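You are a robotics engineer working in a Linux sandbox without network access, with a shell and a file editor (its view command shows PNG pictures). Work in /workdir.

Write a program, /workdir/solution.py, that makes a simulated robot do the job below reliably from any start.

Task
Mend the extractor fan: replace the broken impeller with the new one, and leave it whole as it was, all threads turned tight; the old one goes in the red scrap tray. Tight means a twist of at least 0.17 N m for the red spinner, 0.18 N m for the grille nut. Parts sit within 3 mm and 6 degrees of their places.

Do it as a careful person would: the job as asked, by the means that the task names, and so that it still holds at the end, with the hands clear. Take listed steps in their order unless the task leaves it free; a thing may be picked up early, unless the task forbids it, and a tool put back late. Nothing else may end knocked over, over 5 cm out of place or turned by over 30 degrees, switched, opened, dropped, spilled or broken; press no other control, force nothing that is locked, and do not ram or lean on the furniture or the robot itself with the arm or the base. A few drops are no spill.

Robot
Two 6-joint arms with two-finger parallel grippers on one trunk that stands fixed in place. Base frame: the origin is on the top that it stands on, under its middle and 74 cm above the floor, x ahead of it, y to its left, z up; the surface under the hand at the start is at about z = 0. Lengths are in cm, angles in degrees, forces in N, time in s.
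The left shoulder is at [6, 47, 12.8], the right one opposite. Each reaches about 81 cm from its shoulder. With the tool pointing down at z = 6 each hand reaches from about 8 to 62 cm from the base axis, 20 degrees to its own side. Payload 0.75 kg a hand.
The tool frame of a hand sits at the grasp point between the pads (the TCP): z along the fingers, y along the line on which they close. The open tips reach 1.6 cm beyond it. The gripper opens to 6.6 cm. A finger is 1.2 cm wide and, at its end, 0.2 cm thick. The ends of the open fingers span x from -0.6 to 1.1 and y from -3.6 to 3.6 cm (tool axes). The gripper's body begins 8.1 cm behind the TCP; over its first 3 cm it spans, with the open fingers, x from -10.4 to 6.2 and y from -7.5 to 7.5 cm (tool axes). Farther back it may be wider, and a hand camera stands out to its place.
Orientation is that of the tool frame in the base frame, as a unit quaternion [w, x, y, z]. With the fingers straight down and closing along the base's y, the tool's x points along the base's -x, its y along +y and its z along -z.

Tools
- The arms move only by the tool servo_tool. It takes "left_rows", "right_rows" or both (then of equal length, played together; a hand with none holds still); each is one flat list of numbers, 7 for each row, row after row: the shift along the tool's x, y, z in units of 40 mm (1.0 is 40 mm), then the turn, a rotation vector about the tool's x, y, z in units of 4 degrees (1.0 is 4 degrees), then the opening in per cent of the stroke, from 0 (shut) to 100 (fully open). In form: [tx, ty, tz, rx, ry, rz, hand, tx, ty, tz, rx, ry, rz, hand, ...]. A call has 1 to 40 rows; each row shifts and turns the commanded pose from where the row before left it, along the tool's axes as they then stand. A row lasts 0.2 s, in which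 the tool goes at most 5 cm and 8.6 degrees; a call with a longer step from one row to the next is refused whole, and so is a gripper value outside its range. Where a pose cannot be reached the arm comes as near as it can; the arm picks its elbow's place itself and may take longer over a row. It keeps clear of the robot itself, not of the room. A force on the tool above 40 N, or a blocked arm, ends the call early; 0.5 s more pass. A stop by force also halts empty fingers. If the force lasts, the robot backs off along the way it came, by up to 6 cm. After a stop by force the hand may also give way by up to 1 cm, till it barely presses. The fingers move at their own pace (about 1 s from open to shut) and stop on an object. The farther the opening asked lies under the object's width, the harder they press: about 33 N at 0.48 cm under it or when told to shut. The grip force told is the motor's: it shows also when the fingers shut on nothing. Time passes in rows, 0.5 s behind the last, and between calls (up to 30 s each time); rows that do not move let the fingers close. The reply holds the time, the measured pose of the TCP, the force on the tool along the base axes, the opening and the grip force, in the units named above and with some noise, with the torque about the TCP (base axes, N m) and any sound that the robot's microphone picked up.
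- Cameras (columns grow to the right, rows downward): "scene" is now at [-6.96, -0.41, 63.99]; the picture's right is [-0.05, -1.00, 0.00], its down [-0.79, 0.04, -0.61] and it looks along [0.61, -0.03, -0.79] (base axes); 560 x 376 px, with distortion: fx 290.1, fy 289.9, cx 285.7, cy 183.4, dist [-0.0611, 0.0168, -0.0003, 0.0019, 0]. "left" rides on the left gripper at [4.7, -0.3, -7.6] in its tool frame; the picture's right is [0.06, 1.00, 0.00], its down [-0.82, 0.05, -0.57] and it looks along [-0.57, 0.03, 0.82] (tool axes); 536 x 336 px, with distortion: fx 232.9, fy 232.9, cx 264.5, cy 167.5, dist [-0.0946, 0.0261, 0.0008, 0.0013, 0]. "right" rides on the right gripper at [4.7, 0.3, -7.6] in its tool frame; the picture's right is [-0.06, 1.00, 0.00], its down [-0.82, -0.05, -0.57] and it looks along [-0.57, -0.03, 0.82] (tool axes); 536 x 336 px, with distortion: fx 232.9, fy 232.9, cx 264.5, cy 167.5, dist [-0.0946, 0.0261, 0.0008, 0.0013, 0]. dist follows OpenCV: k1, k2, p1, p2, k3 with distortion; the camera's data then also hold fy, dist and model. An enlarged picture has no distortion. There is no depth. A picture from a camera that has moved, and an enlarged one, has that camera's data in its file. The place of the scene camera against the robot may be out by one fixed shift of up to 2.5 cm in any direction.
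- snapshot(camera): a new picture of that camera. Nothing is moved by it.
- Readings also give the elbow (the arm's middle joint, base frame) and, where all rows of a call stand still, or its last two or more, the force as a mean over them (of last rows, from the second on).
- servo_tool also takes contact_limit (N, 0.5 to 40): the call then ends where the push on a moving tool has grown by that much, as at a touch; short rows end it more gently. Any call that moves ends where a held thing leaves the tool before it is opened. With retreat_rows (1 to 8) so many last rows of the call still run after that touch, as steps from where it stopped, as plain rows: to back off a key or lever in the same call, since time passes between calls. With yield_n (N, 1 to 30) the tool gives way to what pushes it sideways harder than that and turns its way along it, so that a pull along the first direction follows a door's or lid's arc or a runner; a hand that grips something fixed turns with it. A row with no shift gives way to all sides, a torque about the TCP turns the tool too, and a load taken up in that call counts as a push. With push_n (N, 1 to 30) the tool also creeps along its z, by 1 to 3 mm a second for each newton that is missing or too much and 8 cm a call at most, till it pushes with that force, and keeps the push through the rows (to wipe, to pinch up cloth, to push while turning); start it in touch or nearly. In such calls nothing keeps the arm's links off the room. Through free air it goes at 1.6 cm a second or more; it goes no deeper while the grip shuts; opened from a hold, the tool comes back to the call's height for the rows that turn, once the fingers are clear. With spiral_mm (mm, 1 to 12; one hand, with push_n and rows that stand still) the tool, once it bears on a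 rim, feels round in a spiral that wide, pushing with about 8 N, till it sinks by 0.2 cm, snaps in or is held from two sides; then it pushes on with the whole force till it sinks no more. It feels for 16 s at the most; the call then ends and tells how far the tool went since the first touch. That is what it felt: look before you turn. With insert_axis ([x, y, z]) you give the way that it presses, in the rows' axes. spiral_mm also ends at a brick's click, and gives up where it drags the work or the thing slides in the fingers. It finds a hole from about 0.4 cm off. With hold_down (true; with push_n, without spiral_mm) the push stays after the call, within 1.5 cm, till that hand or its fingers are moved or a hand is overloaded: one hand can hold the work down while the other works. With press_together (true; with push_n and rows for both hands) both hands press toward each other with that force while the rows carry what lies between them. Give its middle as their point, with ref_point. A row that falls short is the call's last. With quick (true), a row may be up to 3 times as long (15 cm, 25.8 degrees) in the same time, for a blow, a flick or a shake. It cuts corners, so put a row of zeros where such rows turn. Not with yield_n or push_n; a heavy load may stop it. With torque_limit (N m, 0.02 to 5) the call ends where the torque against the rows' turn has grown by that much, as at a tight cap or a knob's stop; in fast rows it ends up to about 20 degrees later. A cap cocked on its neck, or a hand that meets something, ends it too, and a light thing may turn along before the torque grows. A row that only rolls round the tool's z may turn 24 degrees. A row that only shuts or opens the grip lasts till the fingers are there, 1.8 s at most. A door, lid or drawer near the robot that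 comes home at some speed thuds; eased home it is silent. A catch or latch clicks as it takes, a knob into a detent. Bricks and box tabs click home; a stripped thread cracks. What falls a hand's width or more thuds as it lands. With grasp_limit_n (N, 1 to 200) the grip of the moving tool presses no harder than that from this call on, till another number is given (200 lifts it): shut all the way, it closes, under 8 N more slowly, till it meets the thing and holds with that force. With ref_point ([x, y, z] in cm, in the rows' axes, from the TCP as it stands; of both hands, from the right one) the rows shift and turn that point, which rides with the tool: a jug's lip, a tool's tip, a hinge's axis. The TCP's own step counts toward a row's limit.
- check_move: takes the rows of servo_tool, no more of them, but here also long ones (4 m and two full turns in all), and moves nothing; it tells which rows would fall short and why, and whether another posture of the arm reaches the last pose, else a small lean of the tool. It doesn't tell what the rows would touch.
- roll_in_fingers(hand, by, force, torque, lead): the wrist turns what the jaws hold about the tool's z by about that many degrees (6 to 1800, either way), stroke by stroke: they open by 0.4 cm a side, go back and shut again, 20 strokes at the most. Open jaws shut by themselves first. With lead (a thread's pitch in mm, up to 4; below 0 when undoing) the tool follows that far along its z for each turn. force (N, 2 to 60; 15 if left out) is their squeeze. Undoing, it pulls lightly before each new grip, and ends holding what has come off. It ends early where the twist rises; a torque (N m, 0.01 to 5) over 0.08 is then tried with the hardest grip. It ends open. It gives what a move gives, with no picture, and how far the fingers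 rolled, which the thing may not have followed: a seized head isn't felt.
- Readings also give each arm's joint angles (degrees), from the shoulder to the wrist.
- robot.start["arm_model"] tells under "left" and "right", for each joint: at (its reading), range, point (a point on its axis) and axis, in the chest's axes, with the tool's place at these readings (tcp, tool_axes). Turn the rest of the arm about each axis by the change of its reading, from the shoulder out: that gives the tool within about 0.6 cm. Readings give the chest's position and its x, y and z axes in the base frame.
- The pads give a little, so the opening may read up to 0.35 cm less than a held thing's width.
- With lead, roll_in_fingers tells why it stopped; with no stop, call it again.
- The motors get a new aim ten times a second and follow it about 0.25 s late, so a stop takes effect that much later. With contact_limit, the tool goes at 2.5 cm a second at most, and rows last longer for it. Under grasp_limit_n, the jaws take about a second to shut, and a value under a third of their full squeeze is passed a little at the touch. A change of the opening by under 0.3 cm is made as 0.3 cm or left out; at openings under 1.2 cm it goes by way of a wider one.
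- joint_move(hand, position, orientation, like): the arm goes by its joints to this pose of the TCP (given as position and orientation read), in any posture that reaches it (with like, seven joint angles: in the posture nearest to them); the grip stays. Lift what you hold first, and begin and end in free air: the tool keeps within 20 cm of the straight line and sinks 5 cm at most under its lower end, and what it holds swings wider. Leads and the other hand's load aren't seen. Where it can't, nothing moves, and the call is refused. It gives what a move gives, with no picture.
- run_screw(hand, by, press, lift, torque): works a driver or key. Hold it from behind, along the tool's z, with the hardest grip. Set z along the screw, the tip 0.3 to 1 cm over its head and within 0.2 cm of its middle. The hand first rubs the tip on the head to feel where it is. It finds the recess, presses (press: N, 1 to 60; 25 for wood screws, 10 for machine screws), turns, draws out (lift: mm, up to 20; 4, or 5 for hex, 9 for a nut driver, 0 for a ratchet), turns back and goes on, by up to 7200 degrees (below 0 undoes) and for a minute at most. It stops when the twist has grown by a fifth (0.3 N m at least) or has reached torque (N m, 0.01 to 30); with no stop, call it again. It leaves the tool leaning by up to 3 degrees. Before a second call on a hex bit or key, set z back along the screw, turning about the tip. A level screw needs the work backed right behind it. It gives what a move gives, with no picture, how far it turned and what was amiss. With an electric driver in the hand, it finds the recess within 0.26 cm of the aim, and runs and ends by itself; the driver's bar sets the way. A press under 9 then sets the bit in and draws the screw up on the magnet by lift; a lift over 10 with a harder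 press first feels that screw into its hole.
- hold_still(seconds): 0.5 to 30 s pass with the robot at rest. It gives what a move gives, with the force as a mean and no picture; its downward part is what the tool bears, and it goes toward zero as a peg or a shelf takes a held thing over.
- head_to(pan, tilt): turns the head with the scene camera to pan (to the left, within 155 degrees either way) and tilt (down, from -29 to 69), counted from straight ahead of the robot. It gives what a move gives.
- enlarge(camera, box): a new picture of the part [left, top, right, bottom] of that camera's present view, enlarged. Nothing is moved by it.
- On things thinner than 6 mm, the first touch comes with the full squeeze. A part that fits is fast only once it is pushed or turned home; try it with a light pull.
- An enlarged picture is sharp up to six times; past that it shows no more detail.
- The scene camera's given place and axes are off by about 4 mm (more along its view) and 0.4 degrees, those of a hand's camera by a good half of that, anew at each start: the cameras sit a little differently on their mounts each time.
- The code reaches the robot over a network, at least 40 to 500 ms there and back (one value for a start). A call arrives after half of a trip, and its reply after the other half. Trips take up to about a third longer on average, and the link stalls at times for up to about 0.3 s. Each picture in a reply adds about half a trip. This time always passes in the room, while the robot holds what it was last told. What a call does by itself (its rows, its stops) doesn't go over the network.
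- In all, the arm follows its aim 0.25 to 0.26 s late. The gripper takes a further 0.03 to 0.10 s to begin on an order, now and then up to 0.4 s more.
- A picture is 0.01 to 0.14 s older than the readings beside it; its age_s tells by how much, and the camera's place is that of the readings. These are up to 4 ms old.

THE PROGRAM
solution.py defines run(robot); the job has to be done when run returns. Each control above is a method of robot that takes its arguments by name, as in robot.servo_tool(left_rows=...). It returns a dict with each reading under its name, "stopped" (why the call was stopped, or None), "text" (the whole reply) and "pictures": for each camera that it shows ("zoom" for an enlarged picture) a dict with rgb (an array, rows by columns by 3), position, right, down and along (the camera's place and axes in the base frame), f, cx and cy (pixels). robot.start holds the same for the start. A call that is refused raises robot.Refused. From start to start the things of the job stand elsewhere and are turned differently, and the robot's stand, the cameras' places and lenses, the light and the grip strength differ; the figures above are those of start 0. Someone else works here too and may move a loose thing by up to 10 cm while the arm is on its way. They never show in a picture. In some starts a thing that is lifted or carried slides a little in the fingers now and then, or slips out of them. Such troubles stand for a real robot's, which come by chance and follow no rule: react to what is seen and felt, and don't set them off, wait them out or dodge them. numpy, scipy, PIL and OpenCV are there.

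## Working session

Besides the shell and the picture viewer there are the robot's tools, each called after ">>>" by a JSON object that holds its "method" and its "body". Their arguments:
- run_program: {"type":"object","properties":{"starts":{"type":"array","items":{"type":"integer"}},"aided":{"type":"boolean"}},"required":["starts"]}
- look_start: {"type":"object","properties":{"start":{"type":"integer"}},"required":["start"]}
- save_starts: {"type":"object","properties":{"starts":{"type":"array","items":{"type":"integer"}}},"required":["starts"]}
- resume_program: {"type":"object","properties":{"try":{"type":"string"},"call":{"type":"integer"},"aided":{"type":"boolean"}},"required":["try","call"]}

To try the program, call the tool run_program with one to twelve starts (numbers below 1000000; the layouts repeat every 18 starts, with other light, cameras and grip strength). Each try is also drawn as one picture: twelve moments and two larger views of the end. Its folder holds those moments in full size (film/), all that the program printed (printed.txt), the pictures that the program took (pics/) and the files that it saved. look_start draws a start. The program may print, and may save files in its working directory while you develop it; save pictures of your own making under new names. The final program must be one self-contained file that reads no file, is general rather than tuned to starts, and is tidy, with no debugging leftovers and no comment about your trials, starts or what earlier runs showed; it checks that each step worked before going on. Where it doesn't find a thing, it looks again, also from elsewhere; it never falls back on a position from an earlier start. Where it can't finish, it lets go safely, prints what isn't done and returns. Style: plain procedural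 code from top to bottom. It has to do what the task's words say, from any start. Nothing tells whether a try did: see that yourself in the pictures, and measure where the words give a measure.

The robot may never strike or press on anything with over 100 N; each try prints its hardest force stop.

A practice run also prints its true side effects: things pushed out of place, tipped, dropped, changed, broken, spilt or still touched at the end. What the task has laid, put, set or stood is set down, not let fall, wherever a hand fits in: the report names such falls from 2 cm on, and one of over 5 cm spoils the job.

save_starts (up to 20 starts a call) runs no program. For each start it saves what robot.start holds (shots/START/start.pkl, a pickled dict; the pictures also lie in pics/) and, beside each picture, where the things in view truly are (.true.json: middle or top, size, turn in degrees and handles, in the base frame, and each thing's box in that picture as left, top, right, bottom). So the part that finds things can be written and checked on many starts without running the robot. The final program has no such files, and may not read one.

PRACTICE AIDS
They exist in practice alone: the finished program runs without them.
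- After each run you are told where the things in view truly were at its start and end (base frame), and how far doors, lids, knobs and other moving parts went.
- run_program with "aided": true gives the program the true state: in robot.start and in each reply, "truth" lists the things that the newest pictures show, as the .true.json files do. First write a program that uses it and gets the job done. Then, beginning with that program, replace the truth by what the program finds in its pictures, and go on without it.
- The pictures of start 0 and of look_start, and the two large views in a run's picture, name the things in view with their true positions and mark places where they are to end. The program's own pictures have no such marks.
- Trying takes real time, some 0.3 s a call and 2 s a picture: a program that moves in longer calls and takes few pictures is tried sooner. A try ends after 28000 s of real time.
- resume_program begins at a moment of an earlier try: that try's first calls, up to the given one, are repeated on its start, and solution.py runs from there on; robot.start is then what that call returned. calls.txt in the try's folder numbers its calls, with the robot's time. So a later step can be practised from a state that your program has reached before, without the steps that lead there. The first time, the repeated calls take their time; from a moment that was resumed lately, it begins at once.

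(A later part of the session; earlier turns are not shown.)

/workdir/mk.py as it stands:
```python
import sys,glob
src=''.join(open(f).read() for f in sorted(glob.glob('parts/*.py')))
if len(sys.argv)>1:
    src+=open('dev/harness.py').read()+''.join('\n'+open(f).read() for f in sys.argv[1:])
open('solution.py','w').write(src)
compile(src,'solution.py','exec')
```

```bash
cd /workdir && cat parts/h_threads.py parts/i_run.py parts/z_main.py; cat dev/harness.py dev/go.py dev/drops.py
```

```text
# ---------------------------------------------------------------- the threads

LEAD = 0.1 / 360            # cm for each degree
SWEEP = 310.0               # the wrist's longest stroke
TIGHT = 0.29                # N m, the twist that is aimed at
TIGHT_ENOUGH = 0.22         # N m, what will do where the fingers slip before that
HOLD_DOWN = 12.0            # N, enough to keep the loose fan from turning


def turn_fan(goal, shift, turn):
    """Turns the closed fan by its handle, as it stands, till it is within shift and turn of goal."""
    hand = S.main
    rest(S.helper)
    find_fan(hand)
    for attempt in range(5):
        error = miss(goal, fan())
        if np.linalg.norm(error[:2]) < max(shift, 0.5 * attempt) and abs(error[5]) < max(turn, 2.5 * attempt):
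            return
        if reach_round(hand, S.grille) and shut(hand, S.grille):
            grasp = inv(fan()) @ tool(hand)
            move(hand, goal @ grasp)
            settle(hand, goal @ grasp, 0.2, 0.3, 3)
            turned = tool(hand) @ inv(grasp)
            S.x[SLOT['fan']] = *turned[:2, 3], yaw_of(turned)
        release(hand, S.grille)
        find_fan(hand)
    raise Trouble('the fan cannot be turned')


def face(thing):
    """Turns the fan so that a nut is on the main hand's side."""
    if thing.kind is NUT:
        turn_fan(level(*S.bench, 0, 0 if thing.seat[1, 3] * SIDE[S.main] > 0 else 180), 1.5, 6)


def steadying_pose():
    """The helper's shut fingers on the grille, leaning back past the other nut and out of the main hand's way.
    They come from the nearer side of that nut, unless the wrist would be nearly straight there."""
    hand, options = S.helper, []
    for side in (-1, 1):
        spot = apply(level(*fan()[:3, 3], wrap(yaw_of(fan()), 180)), [2.5 * side, 2.5 * SIDE[hand], 9.75])
        away = unit([-0.36 * side, -SIDE[hand], 0])
        R = rot(50 * np.cross(away, UP)) @ down(spot, heading(away) + 90 * SIDE[hand])[:3, :3]
        options.append(within_reach(hand, frame(spot - TIP * R[:, 2], R)))
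    q = posture(hand, options[0])
    return options[int(q is None or q[4] < 20)]


def steady(thing):
    """While a nut is turned hard, the helper holds the fan down."""
    if thing.kind is NUT:
        goal = steadying_pose()
        travel(S.helper, raised(goal, 3.5), 0)
        settle(S.helper, raised(goal, 1.3), 0.2, 0.3, 3)
        sink(S.helper, raised(goal, -1.0))
        press(S.helper, HOLD_DOWN)


def unsteady(thing):
    if thing.kind is NUT:
        stay(S.helper)
        move(S.helper, within_reach(S.helper, raised(tool(S.helper), 3.5)), step=0.7)
        rest(S.helper)


def wrist(hand):
    """The wrist's roll, clockwise."""
    return -SIDE[hand] * S.arm[hand].command[5]


def roll_to(hand, angle):
    roll(hand, angle - wrist(hand))


def see_knob(hand, thing):
    """Measures a knob on its thread, and the fan about it.  Gives its place and how high it stands over its seat;
    where only the fan shows well, that tells the place."""
    view = view_past(hand)
    fit = search(view, thing.kind, place(thing)[:3, 3], 1.8, spread=(1, 1, 0.2, 0.1, 0.1, 6), keep=3)
    if fit is None:
        return track_fan(view, place(thing)[:3, 3]) and place(thing)[:3, 3], thing.rise
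    S.x[SLOT['fan']][:2] += miss(fit.pose, place(thing))[:2]
    housing = track_fan(view, fit.pose[:3, 3])
    return fit.pose[:3, 3], miss(fit.pose, (housing.pose if housing else fan()) @ thing.seat)[2]


def grip_knob(hand, thing, push, aside=0.0):
    """Grips a knob on its thread and leans on it.  The wrist's axis is on the thread's, or so far aside."""
    at, _ = see_knob(hand, thing)
    if at is None:
        return False
    goal = down((at[0], at[1], place(thing)[2, 3] + thing.kind.grip), yaw_of(tool(hand))) @ frame((-aside, 0, 0))
    settle(hand, goal, 0.07, 0.15, 4)
    if shut(hand, thing):
        return not push or press(hand, push)
    if gap(hand) < 0.5 and not thing.tight:                     # it has fallen off its thread
        mislay(thing, place(thing))
    return False


def ungrip(hand, thing):
    stay(hand, thing.kind.width + 2.6, 3)


def loosen(hand, thing):
    """The first half turn, with the fan held down.  Short strokes keep the hand's motor away from the helper."""
    for stroke in range(2):
        roll_to(hand, 45 - 110 * SIDE[hand])
        if stroke == 0:
            steady(thing)
        thing.tight = not (grip_knob(hand, thing, thing.kind.push, PAD) and roll(hand, -95, rate=6))
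        ungrip(hand, thing)
        if thing.tight:
            break
        thing.rise += 95 * LEAD
    unsteady(thing)


def comes_off(hand, thing):
    """Tries whether the gripped knob can be lifted without the fan."""
    T, seat = tool(hand), thing.seat[:3, 3]
    move(hand, raised(T, 1.0), step=0.25)
    fit = track_fan(view_past(hand), apply(fan(), seat))
    if fit and apply(fit.pose, seat)[2] - seat[2] < 0.35:
        thing.rise += tool(hand)[2, 3] - T[2, 3]
        return True
    sink(hand, T)
    return False


def unscrew(hand, thing):
    """Begins with the open fingers round the knob, and ends holding it, clear of its thread."""
    if thing.tight:
        loosen(hand, thing)
    for _ in range(0 if thing.tight else 14):
        roll_to(hand, SWEEP / 2)
        if not grip_knob(hand, thing, thing.kind.push):
            return False
        roll(hand, -SWEEP)
        thing.rise += SWEEP * LEAD
        free, thing.rise = thing.rise > thing.kind.travel + 0.02, min(thing.rise, thing.kind.travel)
        if free and comes_off(hand, thing):
            return True
        ungrip(hand, thing)
    return False


def run_down(hand, thing):
    """Turns a knob down its thread to just short of its seat, where the loose fan would begin to turn along.
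    False if the thread doesn't take."""
    while thing.rise > 80 * LEAD:
        by = min(SWEEP, thing.rise / LEAD - 70)
        roll_to(hand, -SWEEP / 2)
        if not grip_knob(hand, thing, max(3.0, thing.kind.push)):
            return False
        before = wrist(hand)
        free = roll(hand, by, rate=16, torque_limit=0.15)
        thing.rise -= (wrist(hand) - before) * LEAD
        ungrip(hand, thing)
        if not free and thing.rise < 250 * LEAD:
            break
        if not free and wrist(hand) - before < 60:
            return False
    if see_knob(hand, thing)[1] > 0.42:
        thing.rise = thing.kind.travel
    return thing.rise < thing.kind.travel


def felt_twist(hand, by):
    roll(hand, by, rate=3.1, pause=2)
    return S.now[hand + '_moment'][2]


def twist_stroke(hand, thing, idle):
    """Turns the gripped knob on in small steps till it is tight.  Gives the greatest twist beyond the idle one."""
    felt, most = [], 0.0
    while most < TIGHT and len(felt) * thing.kind.notch < 100 and gap(hand) > thing.kind.width - 0.2:
        felt.append(felt_twist(hand, thing.kind.notch) - idle)
        most = max(most, sum(felt[-3:]) / 3)
    return most


def tighten(hand, thing):
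    """Tightens a knob with the fan held down.  The wrist's own friction is felt first, with open fingers."""
    begin, twists = -50 - 110 * SIDE[hand], []
    roll_to(hand, begin)
    steady(thing)
    idle = np.mean([felt_twist(hand, 9) for _ in range(9)][1:]) + 0.003 * thing.kind.push
    while len(twists) < 9 and max(twists, default=0) < TIGHT and sum(np.greater(twists, TIGHT_ENOUGH)) < 4:
        roll_to(hand, begin)
        twists.append(twist_stroke(hand, thing, idle) if grip_knob(hand, thing, thing.kind.push, PAD) else 0.0)
        ungrip(hand, thing)
    unsteady(thing)
    thing.rise, thing.tight = 0.0, True
    return max(twists) > TIGHT_ENOUGH


def screw_on(hand, thing):
    """Screws a knob tight that rests on its thread."""
    for stage in (run_down, tighten):
        if stage is tighten:
            face(thing)
        if not any(reach_round(hand, thing) for _ in range(3)):
            return False
        done = stage(hand, thing)
        release(hand, thing)
        if not done:
            return False
    return True


# ---------------------------------------------------------------- the job

def part(name, kind, seat, pose=None):
    """A thing of the job.  Its seat is its pose in the fan's frame; pose counts while it lies elsewhere."""
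    return SimpleNamespace(name=name, kind=kind, seat=seat, pose=pose, seated=pose is None, held=False, fallen=False,
                           unseen=False, tight=True, rise=0.0, spot=None)


def get_ready():
    """Calibrates arms and cameras on the fan, finds the other things, and plans where the parts will lie."""
    setup_calibration()
    S.nuts = [part('grille nut', NUT, level(0, y, 9.6, 0)) for y in (6.4, -6.4)]
    S.grille = part('grille', GRILLE, level(0, 0, 7.2, 0))
    S.filter = part('filter', FILTER, level(0, 0, 7.2, 90))
    S.spinner = part('spinner', SPINNER, level(0, 0, 5.5, 0))
    S.old = part('broken impeller', OLD_IMPELLER, level(0, 0, 2.9, 0))
    for hand in HANDS:
        rest(hand)
    view, fit = survey(CLOSED_FAN, 0, range(-90, 90, 4), (1, 1, 1.5, 0.5, 0.5, 6))
    note_fan(fit)
    absorb_fan(view, fit)
    for hand in HANDS:
        calibrate(hand)
        rest(hand)
    view = closer(look('scene'), apply(fan(), [0, 0, 8]), 13)
    fit = fit_fan(view, 3, 3, (1, 1, 1, 0.5, 0.5, 3))
    if fit:
        absorb_fan(view, fit)
    S.home = fan()
    S.tray = part('scrap tray', TRAY, None, surveyed(TRAY, BOARD_TOP, range(-45, 45, 5)))
    S.board = surveyed(BOARD, 0, np.arange(-30, 30.1, 1.5), near=(S.home + S.tray.pose)[:3, 3] / 2)
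    S.new = part('new impeller', NEW_IMPELLER, S.old.seat, surveyed(NEW_IMPELLER, BOARD_TOP, [0]))
    S.parts = [S.old, S.new, S.grille, S.filter, *S.nuts, S.spinner]
    S.main = 'left' if S.tray.pose[1, 3] < S.home[1, 3] else 'right'
    S.helper = OTHER[S.main]
    plan_spots()


def plan_spots():
    """Chooses where the fan will stand during the work, and where its parts will lie.  If the helper
    cannot reach into the fan, there has to be room between the arms for the impellers to be handed over."""
    home = S.x[SLOT['fan']].copy()
    for shift in (0, 1.5, 3, 4.5, 0):
        S.bench = home[:2] + [0, shift * SIDE[S.main]]
        S.x[SLOT['fan']] = *S.bench, 0
        at = apply(inv(S.board), np.r_[S.bench, 0])
        clear = cv2.pointPolygonTest(np.float32(RAILS[:, :2]), tuple(at[:2]), True) < -6
        if np.linalg.norm(S.bench - S.arm[S.helper].points[1][:2]) < 54 or clear and any(True for _ in spots(S.old, HANDS, 1.75)):
            break
    S.old.spot = next(spots(S.old, HANDS, 0.4), None)
    for thing in S.parts[2:]:
        thing.spot = free_spot(thing, [S.main])
    S.x[SLOT['fan']] = home


def remove(thing):
    face(thing)
    carry(thing, lambda: free_spot(thing, [S.main]), park)


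def tray_floor():
    spy(look('scene'), S.tray, 14)
    return level(*S.tray.pose[:2, 3], TRAY_FLOOR, 0)


def scrap(thing):
    for _ in range(3):
        hand = carry(thing, tray_floor, lambda hand, held: set_down(hand, held, tray_floor()))
        find(hand, S.tray)
        find(hand, thing)
        if np.abs((inv(S.tray.pose) @ thing.pose)[:2, 3]).max() < 2:
            return
    raise Trouble('the %s is not in the tray' % thing.name)


def install(thing):
    for _ in range(3):
        face(thing)
        hand = carry(thing, lambda: seat_for(S.main, thing), mount)
        if (screw_on if thing.kind.travel else sits_well)(hand, thing):
            return
    raise Trouble('the %s is not in its place' % thing.name)


def steps():
    order = sorted(S.nuts, key=lambda nut: -SIDE[S.main] * place(nut)[1, 3]) + [S.grille, S.filter, S.spinner]
    return [(remove, thing) for thing in order] + [(scrap, S.old), (install, S.new)] + [(install, thing) for thing in order[::-1]]


def let_go():
    """Puts down what a hand still holds, and takes both hands away."""
    for hand in HANDS:
        try:
            thing = S.arm[hand].held
            if thing is None:
                stay(hand, gap(hand) + 1.4, 4)
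            else:
                park(hand, thing)
            rest(hand)
        except (Trouble, S.robot.Refused) as trouble:
            print('The %s hand could not get clear: %s' % (hand, trouble))


def persist(step, *arguments):
    """Does a step; after a mishap it lets go and begins that step anew."""
    for last in (False, False, True):
        try:
            return step(*arguments)
        except (Trouble, S.robot.Refused) as trouble:
            print('Mishap: %s' % trouble)
            let_go()
            if last or any(S.arm[hand].held for hand in HANDS):
                raise Trouble(trouble)


def finish():
    turn_fan(S.home, 0.3, 2)
    for hand in HANDS:
        rest(hand)


def run(robot):
    S.robot, left = robot, None
    setup_arms(robot.start)
    try:
        persist(get_ready)
        left = steps()
        while left:
            persist(*left[0])
            del left[0]
        persist(finish)
    except Trouble as trouble:
        undone = ['%s the %s' % (step.__name__, thing.name) for step, thing in left or []] + ['turn the fan back']
        print('Stopped: %s.  Not done: %s.' % (trouble, 'the whole job' if left is None else ', '.join(undone)))


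# ================= dev harness
import pickle, os, zlib, time as _time, traceback, sys as _sys
np.set_printoptions(suppress=True, linewidth=250, precision=2)
LOG = open('log.txt', 'w')
def log(*a): print(getattr(S.robot, 'n', 0), *a, file=LOG, flush=True)
class Rec:
    def __init__(s, robot): s.r = robot; s.start = robot.start; s.Refused = robot.Refused; s.n = 0; s.log = open('calls.pkl', 'wb'); s.txt = open('mycalls.txt', 'w'); s.truth = robot.start.get('truth')
    def __getattr__(s, name):
        def f(**k):
            r = getattr(s.r, name)(**k); s.n += 1
            if r.get('truth'): s.truth = r['truth']
            if s.n == 1900: raise RuntimeError('too many calls')
            pickle.dump((s.n, name, k, {a: b for a, b in r.items() if a != 'pictures'}), s.log); s.log.flush()
            extra = [l for l in r['text'].split('\n') if l and not l.startswith(('left_', 'right_', 'chest', 'head', 'clock', 'left joints', 'right joints', 'taken'))]
            h = 'left' if 'left_rows' in k else 'right'
            print(s.n, name, r.get('clock'), {a: (len(b) // 7 if 'rows' in a else b) for a, b in k.items()}, r.get(h + '_position', ''), r.get(h + '_wrist_force', ''), r.get(h + '_moment', ''), r.get(h + '_finger_gap', ''), r['stopped'] or '', extra or '', _sys._getframe(2).f_code.co_name, file=s.txt, flush=True)
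            if name == 'servo_tool' and (r['stopped'] or extra): log('  !!', r['stopped'], extra)
            return r
        return f
def checkpoint(name):
    d = {k: v for k, v in vars(S).items() if k != 'robot'}
    kinds = [(t, t.kind) for t in S.parts + [S.tray]]
    for t, _ in kinds: t.kind = None
    pickle.dump(d, open('ck_%s.pkl' % name, 'wb'))
    for t, k in kinds: t.kind = k
    log('CK', name, S.now['clock'], round(_time.time() - T0))
def restore(path):
    d = pickle.load(open(path, 'rb')); vars(S).update(d)
    for t in S.parts + [S.tray]:
        vars(t).setdefault('fallen', False); vars(t).setdefault('unseen', False)
        t.kind = {'grille nut': NUT, 'grille': GRILLE, 'filter': FILTER, 'spinner': SPINNER, 'broken impeller': OLD_IMPELLER, 'new impeller': NEW_IMPELLER, 'scrap tray': TRAY}[t.name]
T0 = _time.time()
_mv = make_view
def make_view(camera, picture):
    v = _mv(camera, picture)
    v.n = S.robot.n
    os.makedirs('views', exist_ok=True)
    d = {k: a for k, a in vars(v).items() if k not in ('images',)}
    d['x'] = S.x.copy(); d['truth'] = S.robot.truth
    if camera != 'scene':
        d['mount'] = S.arm[camera].mount; d['grasp'] = S.arm[camera].held and S.arm[camera].held.grasp
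    open('views/%04d_%s.pkz' % (v.n, camera), 'wb').write(zlib.compress(pickle.dumps(d), 1))
    return v
TN = {'grille nut': 'grille nut', 'grille': 'fan grille', 'filter': 'dust filter', 'spinner': 'spinner', 'broken impeller': 'broken imp', 'new impeller': 'new imp', 'scrap tray': 'scrap'}
def truth(name, near=None):
    c = [o for o in S.robot.truth or [] if TN.get(name, name) in o['name'] and 'centre' in o]
    if near is not None: c.sort(key=lambda o: np.linalg.norm(np.array(o['centre'][:2]) - near[:2]))
    return c[0] if c else None
def tt(name, near=None):
    o = truth(name, near)
    return 'T[%s %s z%s y%s t%s]' % (name[:4], o['centre'][:2], o['foot_top_z'][0], o['yaw'], o['tilt']) if o else ''
def r2(a): return np.round(a, 2).tolist()
def P6(T): return r2(np.r_[T[:3, 3], yaw_of(T), tilt_of(T)])
def watch(name, after):
    f = globals()[name]
    def g(*a, **k):
        r = f(*a, **k)
        try: log(name, after(r, *a, **k))
        except Exception as e: log(name, 'LOGFAIL', repr(e))
        return r
    g.__name__ = name; globals()[name] = g
fanlog = lambda r, v, *a, **k: (v.camera, v.n, r and (r2([r.share, r.seen]), r2(miss(r.pose, S.lastfan)), r2(P6(r.pose)[:2] + P6(r.pose)[3:4])), tt('housing'))
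for _n in ('seek_fan', 'track_fan'):
    watch(_n, fanlog)
    def _w(f):
        def g(*a): S.lastfan = fan(); return f(*a)
        return g
    globals()[_n] = _w(globals()[_n])
watch('absorb_fingers', lambda r, h, v: r2(S.x[SLOT[h]]))
watch('surveyed', lambda r, *a, **k: P6(r))
watch('spy_fallen', lambda r, v, t: (v.n, t.name, r, P6(t.pose), tt(t.name, t.pose[:3, 3])))
watch('see_filter', lambda r, h: r is not None and (r2(untwist(inv(S.filter.seat) @ r)), tt('filter')))
watch('spy', lambda r, v, t, reach, *a, **k: (v.n, t.name, reach, r, P6(t.pose), tt(t.name, t.pose[:3, 3])))
watch('check_hold', lambda r, h: (r, r2(untwist(down((0, 0, 0), 0) @ S.arm[h].held.grasp)), gap(h), tt(S.arm[h].held.name, tool(h)[:3, 3]), P6(tool(h) @ S.arm[h].held.grasp)))
watch('settle', lambda r, h, g, *a: (r, r2(miss(g, tool(h)))))
watch('hover', lambda r, h, g: r2(miss(g, tool(h))))
watch('sink', lambda r, h, g: (r2([0, r]), P6(tool(h)), r2(miss(g, tool(h))[:2]), S.now[h + '_wrist_force']))
watch('wiggle', lambda r, h, g: (r2(miss(g, tool(h))), S.now[h + '_wrist_force']))
watch('by_studs', lambda r, v, f: r is not f)
watch('shut', lambda r, h, t: (r, gap(h)))
watch('press', lambda r, h, f: (r, P6(tool(h)), S.now[h + '_wrist_force']))
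watch('see_knob', lambda r, h, t: (r[1] and r2(r[1]), r2(t.rise), r[1] and r2(r[0] - tool(h)[:3, 3]), tt(t.name, place(t)[:3, 3])))
watch('see_stud', lambda r, h, t: r is not None and r2((inv(fan() @ t.seat) @ r)[:3, 3]))
watch('felt_twist', lambda r, h, by: (r, r2(wrist(h)), r2(S.arm[h].command[5] - S.arm[h].q[5])))
watch('twist_stroke', lambda r, h, t, idle: (r2([r, idle]), gap(h), tt(t.name, place(t)[:3, 3])))
watch('free_spot', lambda r, t, h: (t.name, P6(r)))
watch('ground', lambda r, t, p: '') if 0 else 0
for _n in ('comes_off', 'reach_round', 'take', 'mount', 'set_down', 'run_down', 'tighten', 'unscrew'):
    watch(_n, lambda r, h, t, *a: (h, t.name, r, tt(t.name, tool(h)[:3, 3])))
_lg = let_go
def let_go():
    log('LETGO', traceback.format_exc()[-900:].replace('\n', '|')); look('scene'); _lg()
_lose = lose
def lose(hand):
    t = S.arm[hand].held; log('DROPPED', t.name, P6(tool(hand)), gap(hand), tt(t.name, tool(hand)[:3, 3])); look('scene'); look(hand); _lose(hand)
def dev_run(robot, ck=None, n=0, stop=99):
    robot = Rec(robot)
    try:
        if ck:
            S.robot = robot; robot.n = n; restore(ck); note(robot.start)
        else:
            S.robot = robot; setup_arms(robot.start); persist(get_ready); S.todo = [(s.__name__, t) for s, t in steps()]; S.k = 0; checkpoint('00')
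        while S.k < min(stop, len(S.todo)):
            name, thing = S.todo[S.k]; log('=====', S.k, name, thing.name)
            persist(globals()[name], thing); S.k += 1; checkpoint('%02d' % S.k)
        if S.k == len(S.todo):
            log('=====', 12, 'finish'); persist(finish)
            look('scene'); print('FINISHED', S.now['clock'], 'real', round(_time.time() - T0))
    except Exception:
        log(traceback.format_exc()); print(traceback.format_exc()[-300:]); look('scene'); look('left'); look('right')
def run(robot): dev_run(robot)
# rehearsal of drop recovery: the fingers are opened on purpose over the fan's edge
_take = take
def take(hand, thing):
    ok = _take(hand, thing)
    if ok and S.k in PLAN and not thing.fallen:
        d = PLAN.pop(S.k)
        other = thing.spot if S.k < 5 and thing.spot is not None else S.tray.pose if S.k == 5 else thing.pose
        way = unit((other - fan())[:3, 3] * [1, 1, 0] + 1e-3)
        T = tool(hand); T[:2, 3] = fan()[:2, 3] + d * way[:2]
        if posture(hand, aloft(hand, T)) is None or stretch(hand, aloft(hand, T)) > REACH - .5: PLAN[S.k] = d; return ok
        move(hand, aloft(hand, tool(hand)), aloft(hand, T))
        stay(hand, opening_for(thing), 4); log('INJECT', thing.name, d); lose(hand)
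    return ok
def run(robot):
    global PLAN
    rng = np.random.default_rng(int(abs(robot.start['left_position'][0] * 1000 + robot.start['pictures']['scene']['f'] * 1e4)))
    PLAN = {int(k): round(float(rng.uniform(2, 10.5)), 1) for k in rng.choice([1, 2, 3, 4, 5, 6, 7, 8, 9, 10], 3, replace=False, p=np.array([1, 3, 3, 1, 2, 2, 1, 2, 2, 1]) / 18)}
    print(PLAN); dev_run(robot)
```

```bash
cd /workdir; ls runs | tail -15; cat st.py; ls runs/026_start157
```

```text
025_start147
025_start148
025_start149
026_start150
026_start151
026_start152
026_start153
026_start154
026_start155
026_start156
026_start157
026_start158
026_start159
026_start162
026_start163
# st.py run from to : compact story of a run (steps from..to); optional call range
import sys,re,ast
run,a,b=sys.argv[1],int(sys.argv[2]),int(sys.argv[3]); k=-1; out=[]
lo,hi=(int(sys.argv[4]),int(sys.argv[5])) if len(sys.argv)>4 else (0,99999)
for l in open(f'runs/{run}/log.txt'):
    l=l.replace('np.','').replace('float64','').rstrip(); w=l.split()
    if '=====' in l: k=int(w[2]); out.append('\n'+l+'\n') if a<=k<=b else 0; continue
    if not a<=k<=b or len(w)<2 or not w[0].isdigit() or not lo<=int(w[0])<=hi: continue
    n,f=w[0],w[1]; T=re.findall(r"T\[\w+ \[(.*?)\] z(\S+) y(\S+) t(\d+)",l); T=' T(%s z%s y%s t%s)'%(T[0][0].replace(' ',''),T[0][1],T[0][2].replace('.0',''),T[0][3]) if T else ''
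    nums=re.findall(r'-?\d+\.?\d*',l.split(f,1)[1].split("T[")[0])
    if f in('seek_fan','track_fan'):
        if 'None' in l: out.append(f'{n}:{f[:4]}-NONE{T}')
        else:
            m=[float(x) for x in nums[3:9]]
            if max(abs(m[0]),abs(m[1]))>.35 or abs(m[5])>2.5 or float(nums[1])<.8: out.append(f"{n}:{f[:4]}{'R' if 'right' in l else 'S' if 'scene' in l else ''}({nums[1]}|{m[0]},{m[1]},{m[5]})")
    elif f=='settle':
        if 'False' in l and max(abs(float(x)) for x in nums[:2])>.15: out.append(f'{n}:unsettled({",".join(nums[:3])})')
    elif f=='hover': out.append(f'{n}:hover({",".join(nums[:3])})')
    elif f=='see_knob': out.append(f"{n}:knob({'NONE'+T if 'None' in l else nums[0]+'/'+nums[1]})")
    elif f=='see_stud': out.append(f"{n}:stud({','.join(nums[:2])})")
    elif f=='felt_twist' or f=='by_studs' and 'False' in l: pass
    elif f=='wiggle': out.append(f'{n}:wiggle({",".join(nums[:3])} F{nums[-1]})')
    elif f=='twist_stroke': out.append(f"{n}:TW({nums[0]} idle{nums[1]} gap{nums[2]})")
    elif f=='!!':
        if 'as much as' not in l: out.append(f"{n}:STOP[{'torque' if 'torque grew' in l else l[12:90]}]")
    elif f=='shut': out.append(f'{n}:shut({nums[0]})') if 'False' in l else 0
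    elif f=='press': out.append(f'press({nums[-1]})') if float(nums[-1])>17 else 0
    elif f=='sink':
        if float(nums[1])>.2: out.append(f'{n}:sink({nums[1]} d{nums[7]},{nums[8]} F{nums[-1]})')
    elif f=='spy': out.append(f"{n}:spy({nums[1]},{'ok' if 'True' in l else 'NO'} {nums[2]},{nums[3]},{nums[4]}){T if nums[1]=='1.5' or 'True' not in l else ''}")
    elif f=='check_hold': out.append(f"{n}:hold({'ok' if 'True' in l else 'NO'} {','.join(nums[:5])} gap{nums[6]})")
    elif f in ('reach_round','unscrew','comes_off') and 'True' in l: pass
    elif f=='free_spot': out.append(f'spot({nums[0]},{nums[1]})')
    elif f=='LETGO': out.append(f"{n}:LETGO[{l.split('|')[-2][-70:]}]\n")
    elif f=='DROPPED': out.append(l+'\n')
    elif f=='CK': pass
    else: out.append(f"{n}:{f.upper()}{'-FAIL' if 'False' in l else ''}{T}\n" if T or 'False' in l or 'True' in l else l+'\n')
print(' '.join(out))
calls.pkl
calls.txt
ck_00.pkl
ck_01.pkl
ck_02.pkl
ck_03.pkl
ck_04.pkl
ck_05.pkl
ck_06.pkl
ck_07.pkl
ck_08.pkl
ck_09.pkl
ck_10.pkl
ck_11.pkl
ck_12.pkl
film
film.png
log.txt
mycalls.txt
pics
printed.txt
solution.py
views
```

```bash
cd /workdir && awk 'length>120{print FILENAME": "FNR": "length}' parts/*.py; python3 mk.py >/dev/null && cp solution.py tmp/final_draft.py && python3 mk.py dev/go.py; python3 -m pyflakes tmp/final_draft.py 2>&1 | head; python3 - <<'E'
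import re,ast
src=open('/workdir/tmp/final_draft.py').read()
t=ast.parse(src)
names=[n.name for n in t.body if isinstance(n,(ast.FunctionDef,ast.ClassDef))]
for n in t.body:
    if isinstance(n,ast.Assign):
        for x in n.targets:
            names+=[y.id for y in ast.walk(x) if isinstance(y,ast.Name)]
for n in names:
    c=len(re.findall(r'\b'+n+r'\b',src))
    if c<2: print('unused',n)
E
```

```text
parts/c_vision.py: 188: 129
parts/c_vision.py: 205: 132
parts/d_models.py: 59: 122
parts/d_models.py: 73: 124
parts/d_models.py: 79: 122
parts/d_models.py: 84: 132
parts/d_models.py: 120: 122
parts/d_models.py: 127: 122
parts/d_models.py: 142: 122
parts/d_models.py: 145: 124
parts/d_models.py: 149: 129
parts/f_map.py: 30: 124
parts/f_map.py: 32: 121
parts/f_map.py: 100: 121
parts/f_map.py: 120: 122
parts/g_handle.py: 212: 121
parts/i_run.py: 50: 130
parts/i_run.py: 89: 130
python3.13: No module named pyflakes
unused run
```

```bash
cd /workdir && python3 st.py 026_start157 8 8; echo ------; python3 st.py 026_start153 9 9; echo -----; python3 st.py 026_start152 9 9; echo ----; python3 st.py 026_start159 9 10 700 800; echo ----; python3 st.py 026_start163 0 0 0 80; echo; python3 st.py 026_start151 2 2; cat runs/026_start157/printed.txt | tail -30
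```

```text
658 ===== 8 install filter
 662:spy(2.5,ok -1.73,29.32,0.0) 664:spy(1.5,ok -1.75,29.46,0.02) T(-1.0,29.5 z0.0 y89 t0) 675:TAKE T(-0.8,29.4 z1.5 y89 t0)
 680:hold(ok 0.01,0.01,-2.53,-0.33,-3.66 gap1.29) 693:hover(0.03,0.1,-0.1) 695:sink(0.65 d-0.05,0.27 F8.0) 708:wiggle(-0.15,0.49,-0.61 F6.1) 711:MOUNT T(22.7,2.8 z7.0 y87 t5)
 713:SEE_FILTER T(22.7,2.8 z7.0 y87 t5)
 715:spy(2.5,ok 22.34,3.25,7.59) 717:spy(1.5,ok 22.26,3.32,7.66) T(22.7,2.8 z7.0 y87 t5) 727:TAKE T(22.6,2.7 z16.2 y87 t2)
 729:hold(ok 0.16,0.05,-2.3,1.29,-0.5 gap1.29) 734:sink(1.28 d-0.54,0.17 F2.7) 737:SET_DOWN T(-0.6,29.5 z0.0 y90 t0)
 741:spy(2.5,ok -1.33,29.3,-0.0) 743:spy(1.5,ok -1.38,29.41,0.09) T(-0.6,29.5 z0.0 y90 t0) 755:TAKE T(-0.8,29.1 z1.5 y90 t1)
 760:hold(ok 0.04,-0.0,-2.49,-0.49,-0.26 gap1.29) 771:hover(-0.01,0.01,0.01) 773:sink(0.62 d-0.05,0.17 F5.7) 786:wiggle(-0.04,0.18,-0.41 F8.1) 789:MOUNT T(22.7,3.3 z7.1 y87 t3)
 791:SEE_FILTER T(22.7,3.3 z7.1 y87 t3)

------

672 ===== 9 install grille
 676:spy(2.5,ok 2.69,15.01,0.0) 678:spy(1.5,ok 3.79,16.33,-0.03) T(-0.3,16.3 z0.0 y90 t0) 688:TAKE T(-0.3,16.3 z1.3 y90 t0)
 693:hold(ok 0.02,0.04,-4.36,0.31,-0.66 gap1.72) 704:hover(0.04,0.04,0.07) 706:sink(1.72 d0.01,-0.04 F-2.6) 708:hold(ok 0.02,0.07,-4.39,0.28,-0.35 gap1.72) 713:hover(0.01,-0.01,0.24) 715:sink(1.69 d0.06,-0.09 F-1.6) 717:hold(ok 0.06,0.02,-4.36,-0.8,-1.0 gap1.72) 723:hover(0.01,-0.03,0.07) 725:sink(1.64 d-0.08,0.29 F-0.9) 727:hold(ok 0.09,0.01,-4.33,-0.65,-1.81 gap1.72) 733:hover(0.02,0.0,0.04) 735:sink(1.67 d-0.01,0.04 F11.9) 737:hold(ok 0.11,0.01,-4.33,-0.49,-2.07 gap1.72) 743:hover(0.02,0.01,0.13) 745:sink(1.64 d-0.01,0.09 F10.9) 747:hold(ok 0.14,0.0,-4.3,-0.12,-2.82 gap1.72) 756:hover(-0.01,-0.0,-0.09) 758:sink(1.66 d-0.07,0.23 F11.8) 759:MOUNT-FAIL T(17.2,3.8 z9.9 y99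 t1)
 761:hold(ok 0.19,0.1,-4.25,0.5,-3.8 gap1.74) 767:sink(1.33 d-0.08,0.05 F-0.2) 770:SET_DOWN T(-1.2,14.9 z0.0 y91 t0)
 774:spy(2.5,NO 2.84,14.94,-0.07) T(-1.2,14.9 z0.0 y91 t0) 774:spy(14,ok -0.91,15.0,0.0) 774:REACH_ROUND-FAIL T(-1.2,14.9 z0.0 y91 t0)
 774:TAKE-FAIL T(-1.2,14.9 z0.0 y91 t0)
 778:spy(2.5,ok -0.91,15.03,0.0) 780:spy(1.5,ok -0.87,15.0,-0.09) T(-1.2,14.9 z0.0 y91 t0) 791:TAKE T(-1.2,14.9 z1.2 y91 t0)
 796:hold(ok 0.04,0.05,-4.31,0.13,-0.41 gap1.72) 808:hover(-0.03,0.0,0.06) 813:sink(0.22 d-0.03,0.14 F5.6) 816:MOUNT T(21.0,4.2 z7.2 y99 t0)

-----

724 ===== 9 install grille
 728:spy(2.5,ok 2.34,15.85,0.0) 730:spy(1.5,ok 2.78,17.86,-0.01) T(-1.4,17.5 z0.0 y90 t0) 736:shut(0.0) 739:TAKE-FAIL T(-1.4,17.5 z0.0 y90 t0)
 743:spy(2.5,NO 2.78,17.86,-0.01) T(-1.4,17.5 z0.0 y90 t0) 743:spy(14,ok -1.83,17.78,0.0) 743:REACH_ROUND-FAIL T(-1.4,17.5 z0.0 y90 t0)
 743:TAKE-FAIL T(-1.4,17.5 z0.0 y90 t0)
 747:spy(2.5,ok -1.86,17.83,0.0) 749:spy(1.5,ok -1.89,17.87,-0.04) T(-1.4,17.5 z0.0 y90 t0) 755:TAKE T(-1.4,17.3 z1.3 y90 t0)
 760:hold(ok -0.01,0.05,-4.23,-0.44,-0.34 gap1.73) 768:hover(-0.03,0.02,-0.1) 775:MOUNT T(31.3,5.6 z7.2 y97 t0)

----

678 ===== 9 install grille
 704:hover(-0.01,-0.03,0.09) 711:MOUNT T(23.1,7.2 z7.2 y102 t0)
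 
711 ===== 10 install grille nut
 730:unsettled(-0.5,-0.14,0.0) 737:spy(2.5,ok 5.91,26.48,0.0) 740:spy(1.5,NO 5.91,26.48,0.0) T(8.8,29.8 z0.0 y-67 t0) 740:REACH_ROUND-FAIL T(8.8,29.8 z0.0 y-67 t0)
 740:TAKE-FAIL T(8.8,29.8 z0.0 y-67 t0)
 742:spy(2.5,NO 5.91,26.48,0.0) T(8.8,29.8 z0.0 y-67 t0) 742:spy(14,ok 2.01,33.85,0.0) 742:REACH_ROUND-FAIL T(8.8,29.8 z0.0 y-67 t0)
 742:TAKE-FAIL T(8.8,29.8 z0.0 y-67 t0)
 744:spy(2.5,ok 1.91,33.8,-0.0) 747:spy(1.5,ok 1.96,33.86,-0.12) T(1.8,34.1 z0.0 y109 t0) 755:unsettled(0.17,0.09,-0.1) 757:TAKE T(2.3,34.2 z1.5 y109 t1)
 761:stud(0.0,-0.0) 763:hold(NO 0.16,0.04,-1.22,-1.88,-30.21 gap2.44) 763:MOUNT-FAIL T(24.0,13.2 z11.8 y155 t1)
 766:hold(NO 0.11,0.05,-1.15,-2.18,-30.32 gap2.44) 772:sink(1.83 d-0.0,0.07 F-0.3) 775:SET_DOWN T(5.8,26.8 z0.0 y106 t0)
 777:spy(2.5,ok 5.93,26.52,0.0) 780:spy(1.5,ok 5.93,26.54,0.1) T(5.8,26.8 z0.0 y106 t0) 787:TAKE T(5.7,26.7 z1.4 y106 t0)
 791:stud(0.13,-0.06) 793:hold(ok 0.01,0.05,-1.66,-0.34,-0.0 gap2.34)
----

34 ===== 0 remove grille nut
 44:sink(1.15 d-0.08,0.16 F1.8) 45:REACH_ROUND-FAIL T(31.0,0.3 z7.2 y-75 t0)
 spot(9.5,27.5)


248 ===== 2 remove grille
 spot(4.25,15.25) 263:TAKE T(26.4,9.8 z12.0 y89 t0)
 264:STOP[pped in row 17 (left hand): the held thing left the tool; the commanded pose i] 264 DROPPED grille [4.33, 15.27, 6.9, -0.16, 0.3] 0.0 T[gril [3.2, 15.6] z0.0 y89.0 t0]
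 spot(4.25,15.25) 268:spy(2.5,ok 4.06,15.35,0.0) 270:spy(1.5,ok 4.2,15.38,-0.11) T(3.2,15.6 z0.0 y89 t0) 278:TAKE T(3.3,15.7 z4.8 y89 t1)
 280:hold(ok 0.09,0.06,-4.16,-0.14,-0.39 gap1.73) 286:sink(1.29 d-0.03,0.09 F-1.1) 289:SET_DOWN T(3.3,15.4 z0.0 y90 t0)

FINISHED 2296.0 real 3001
```

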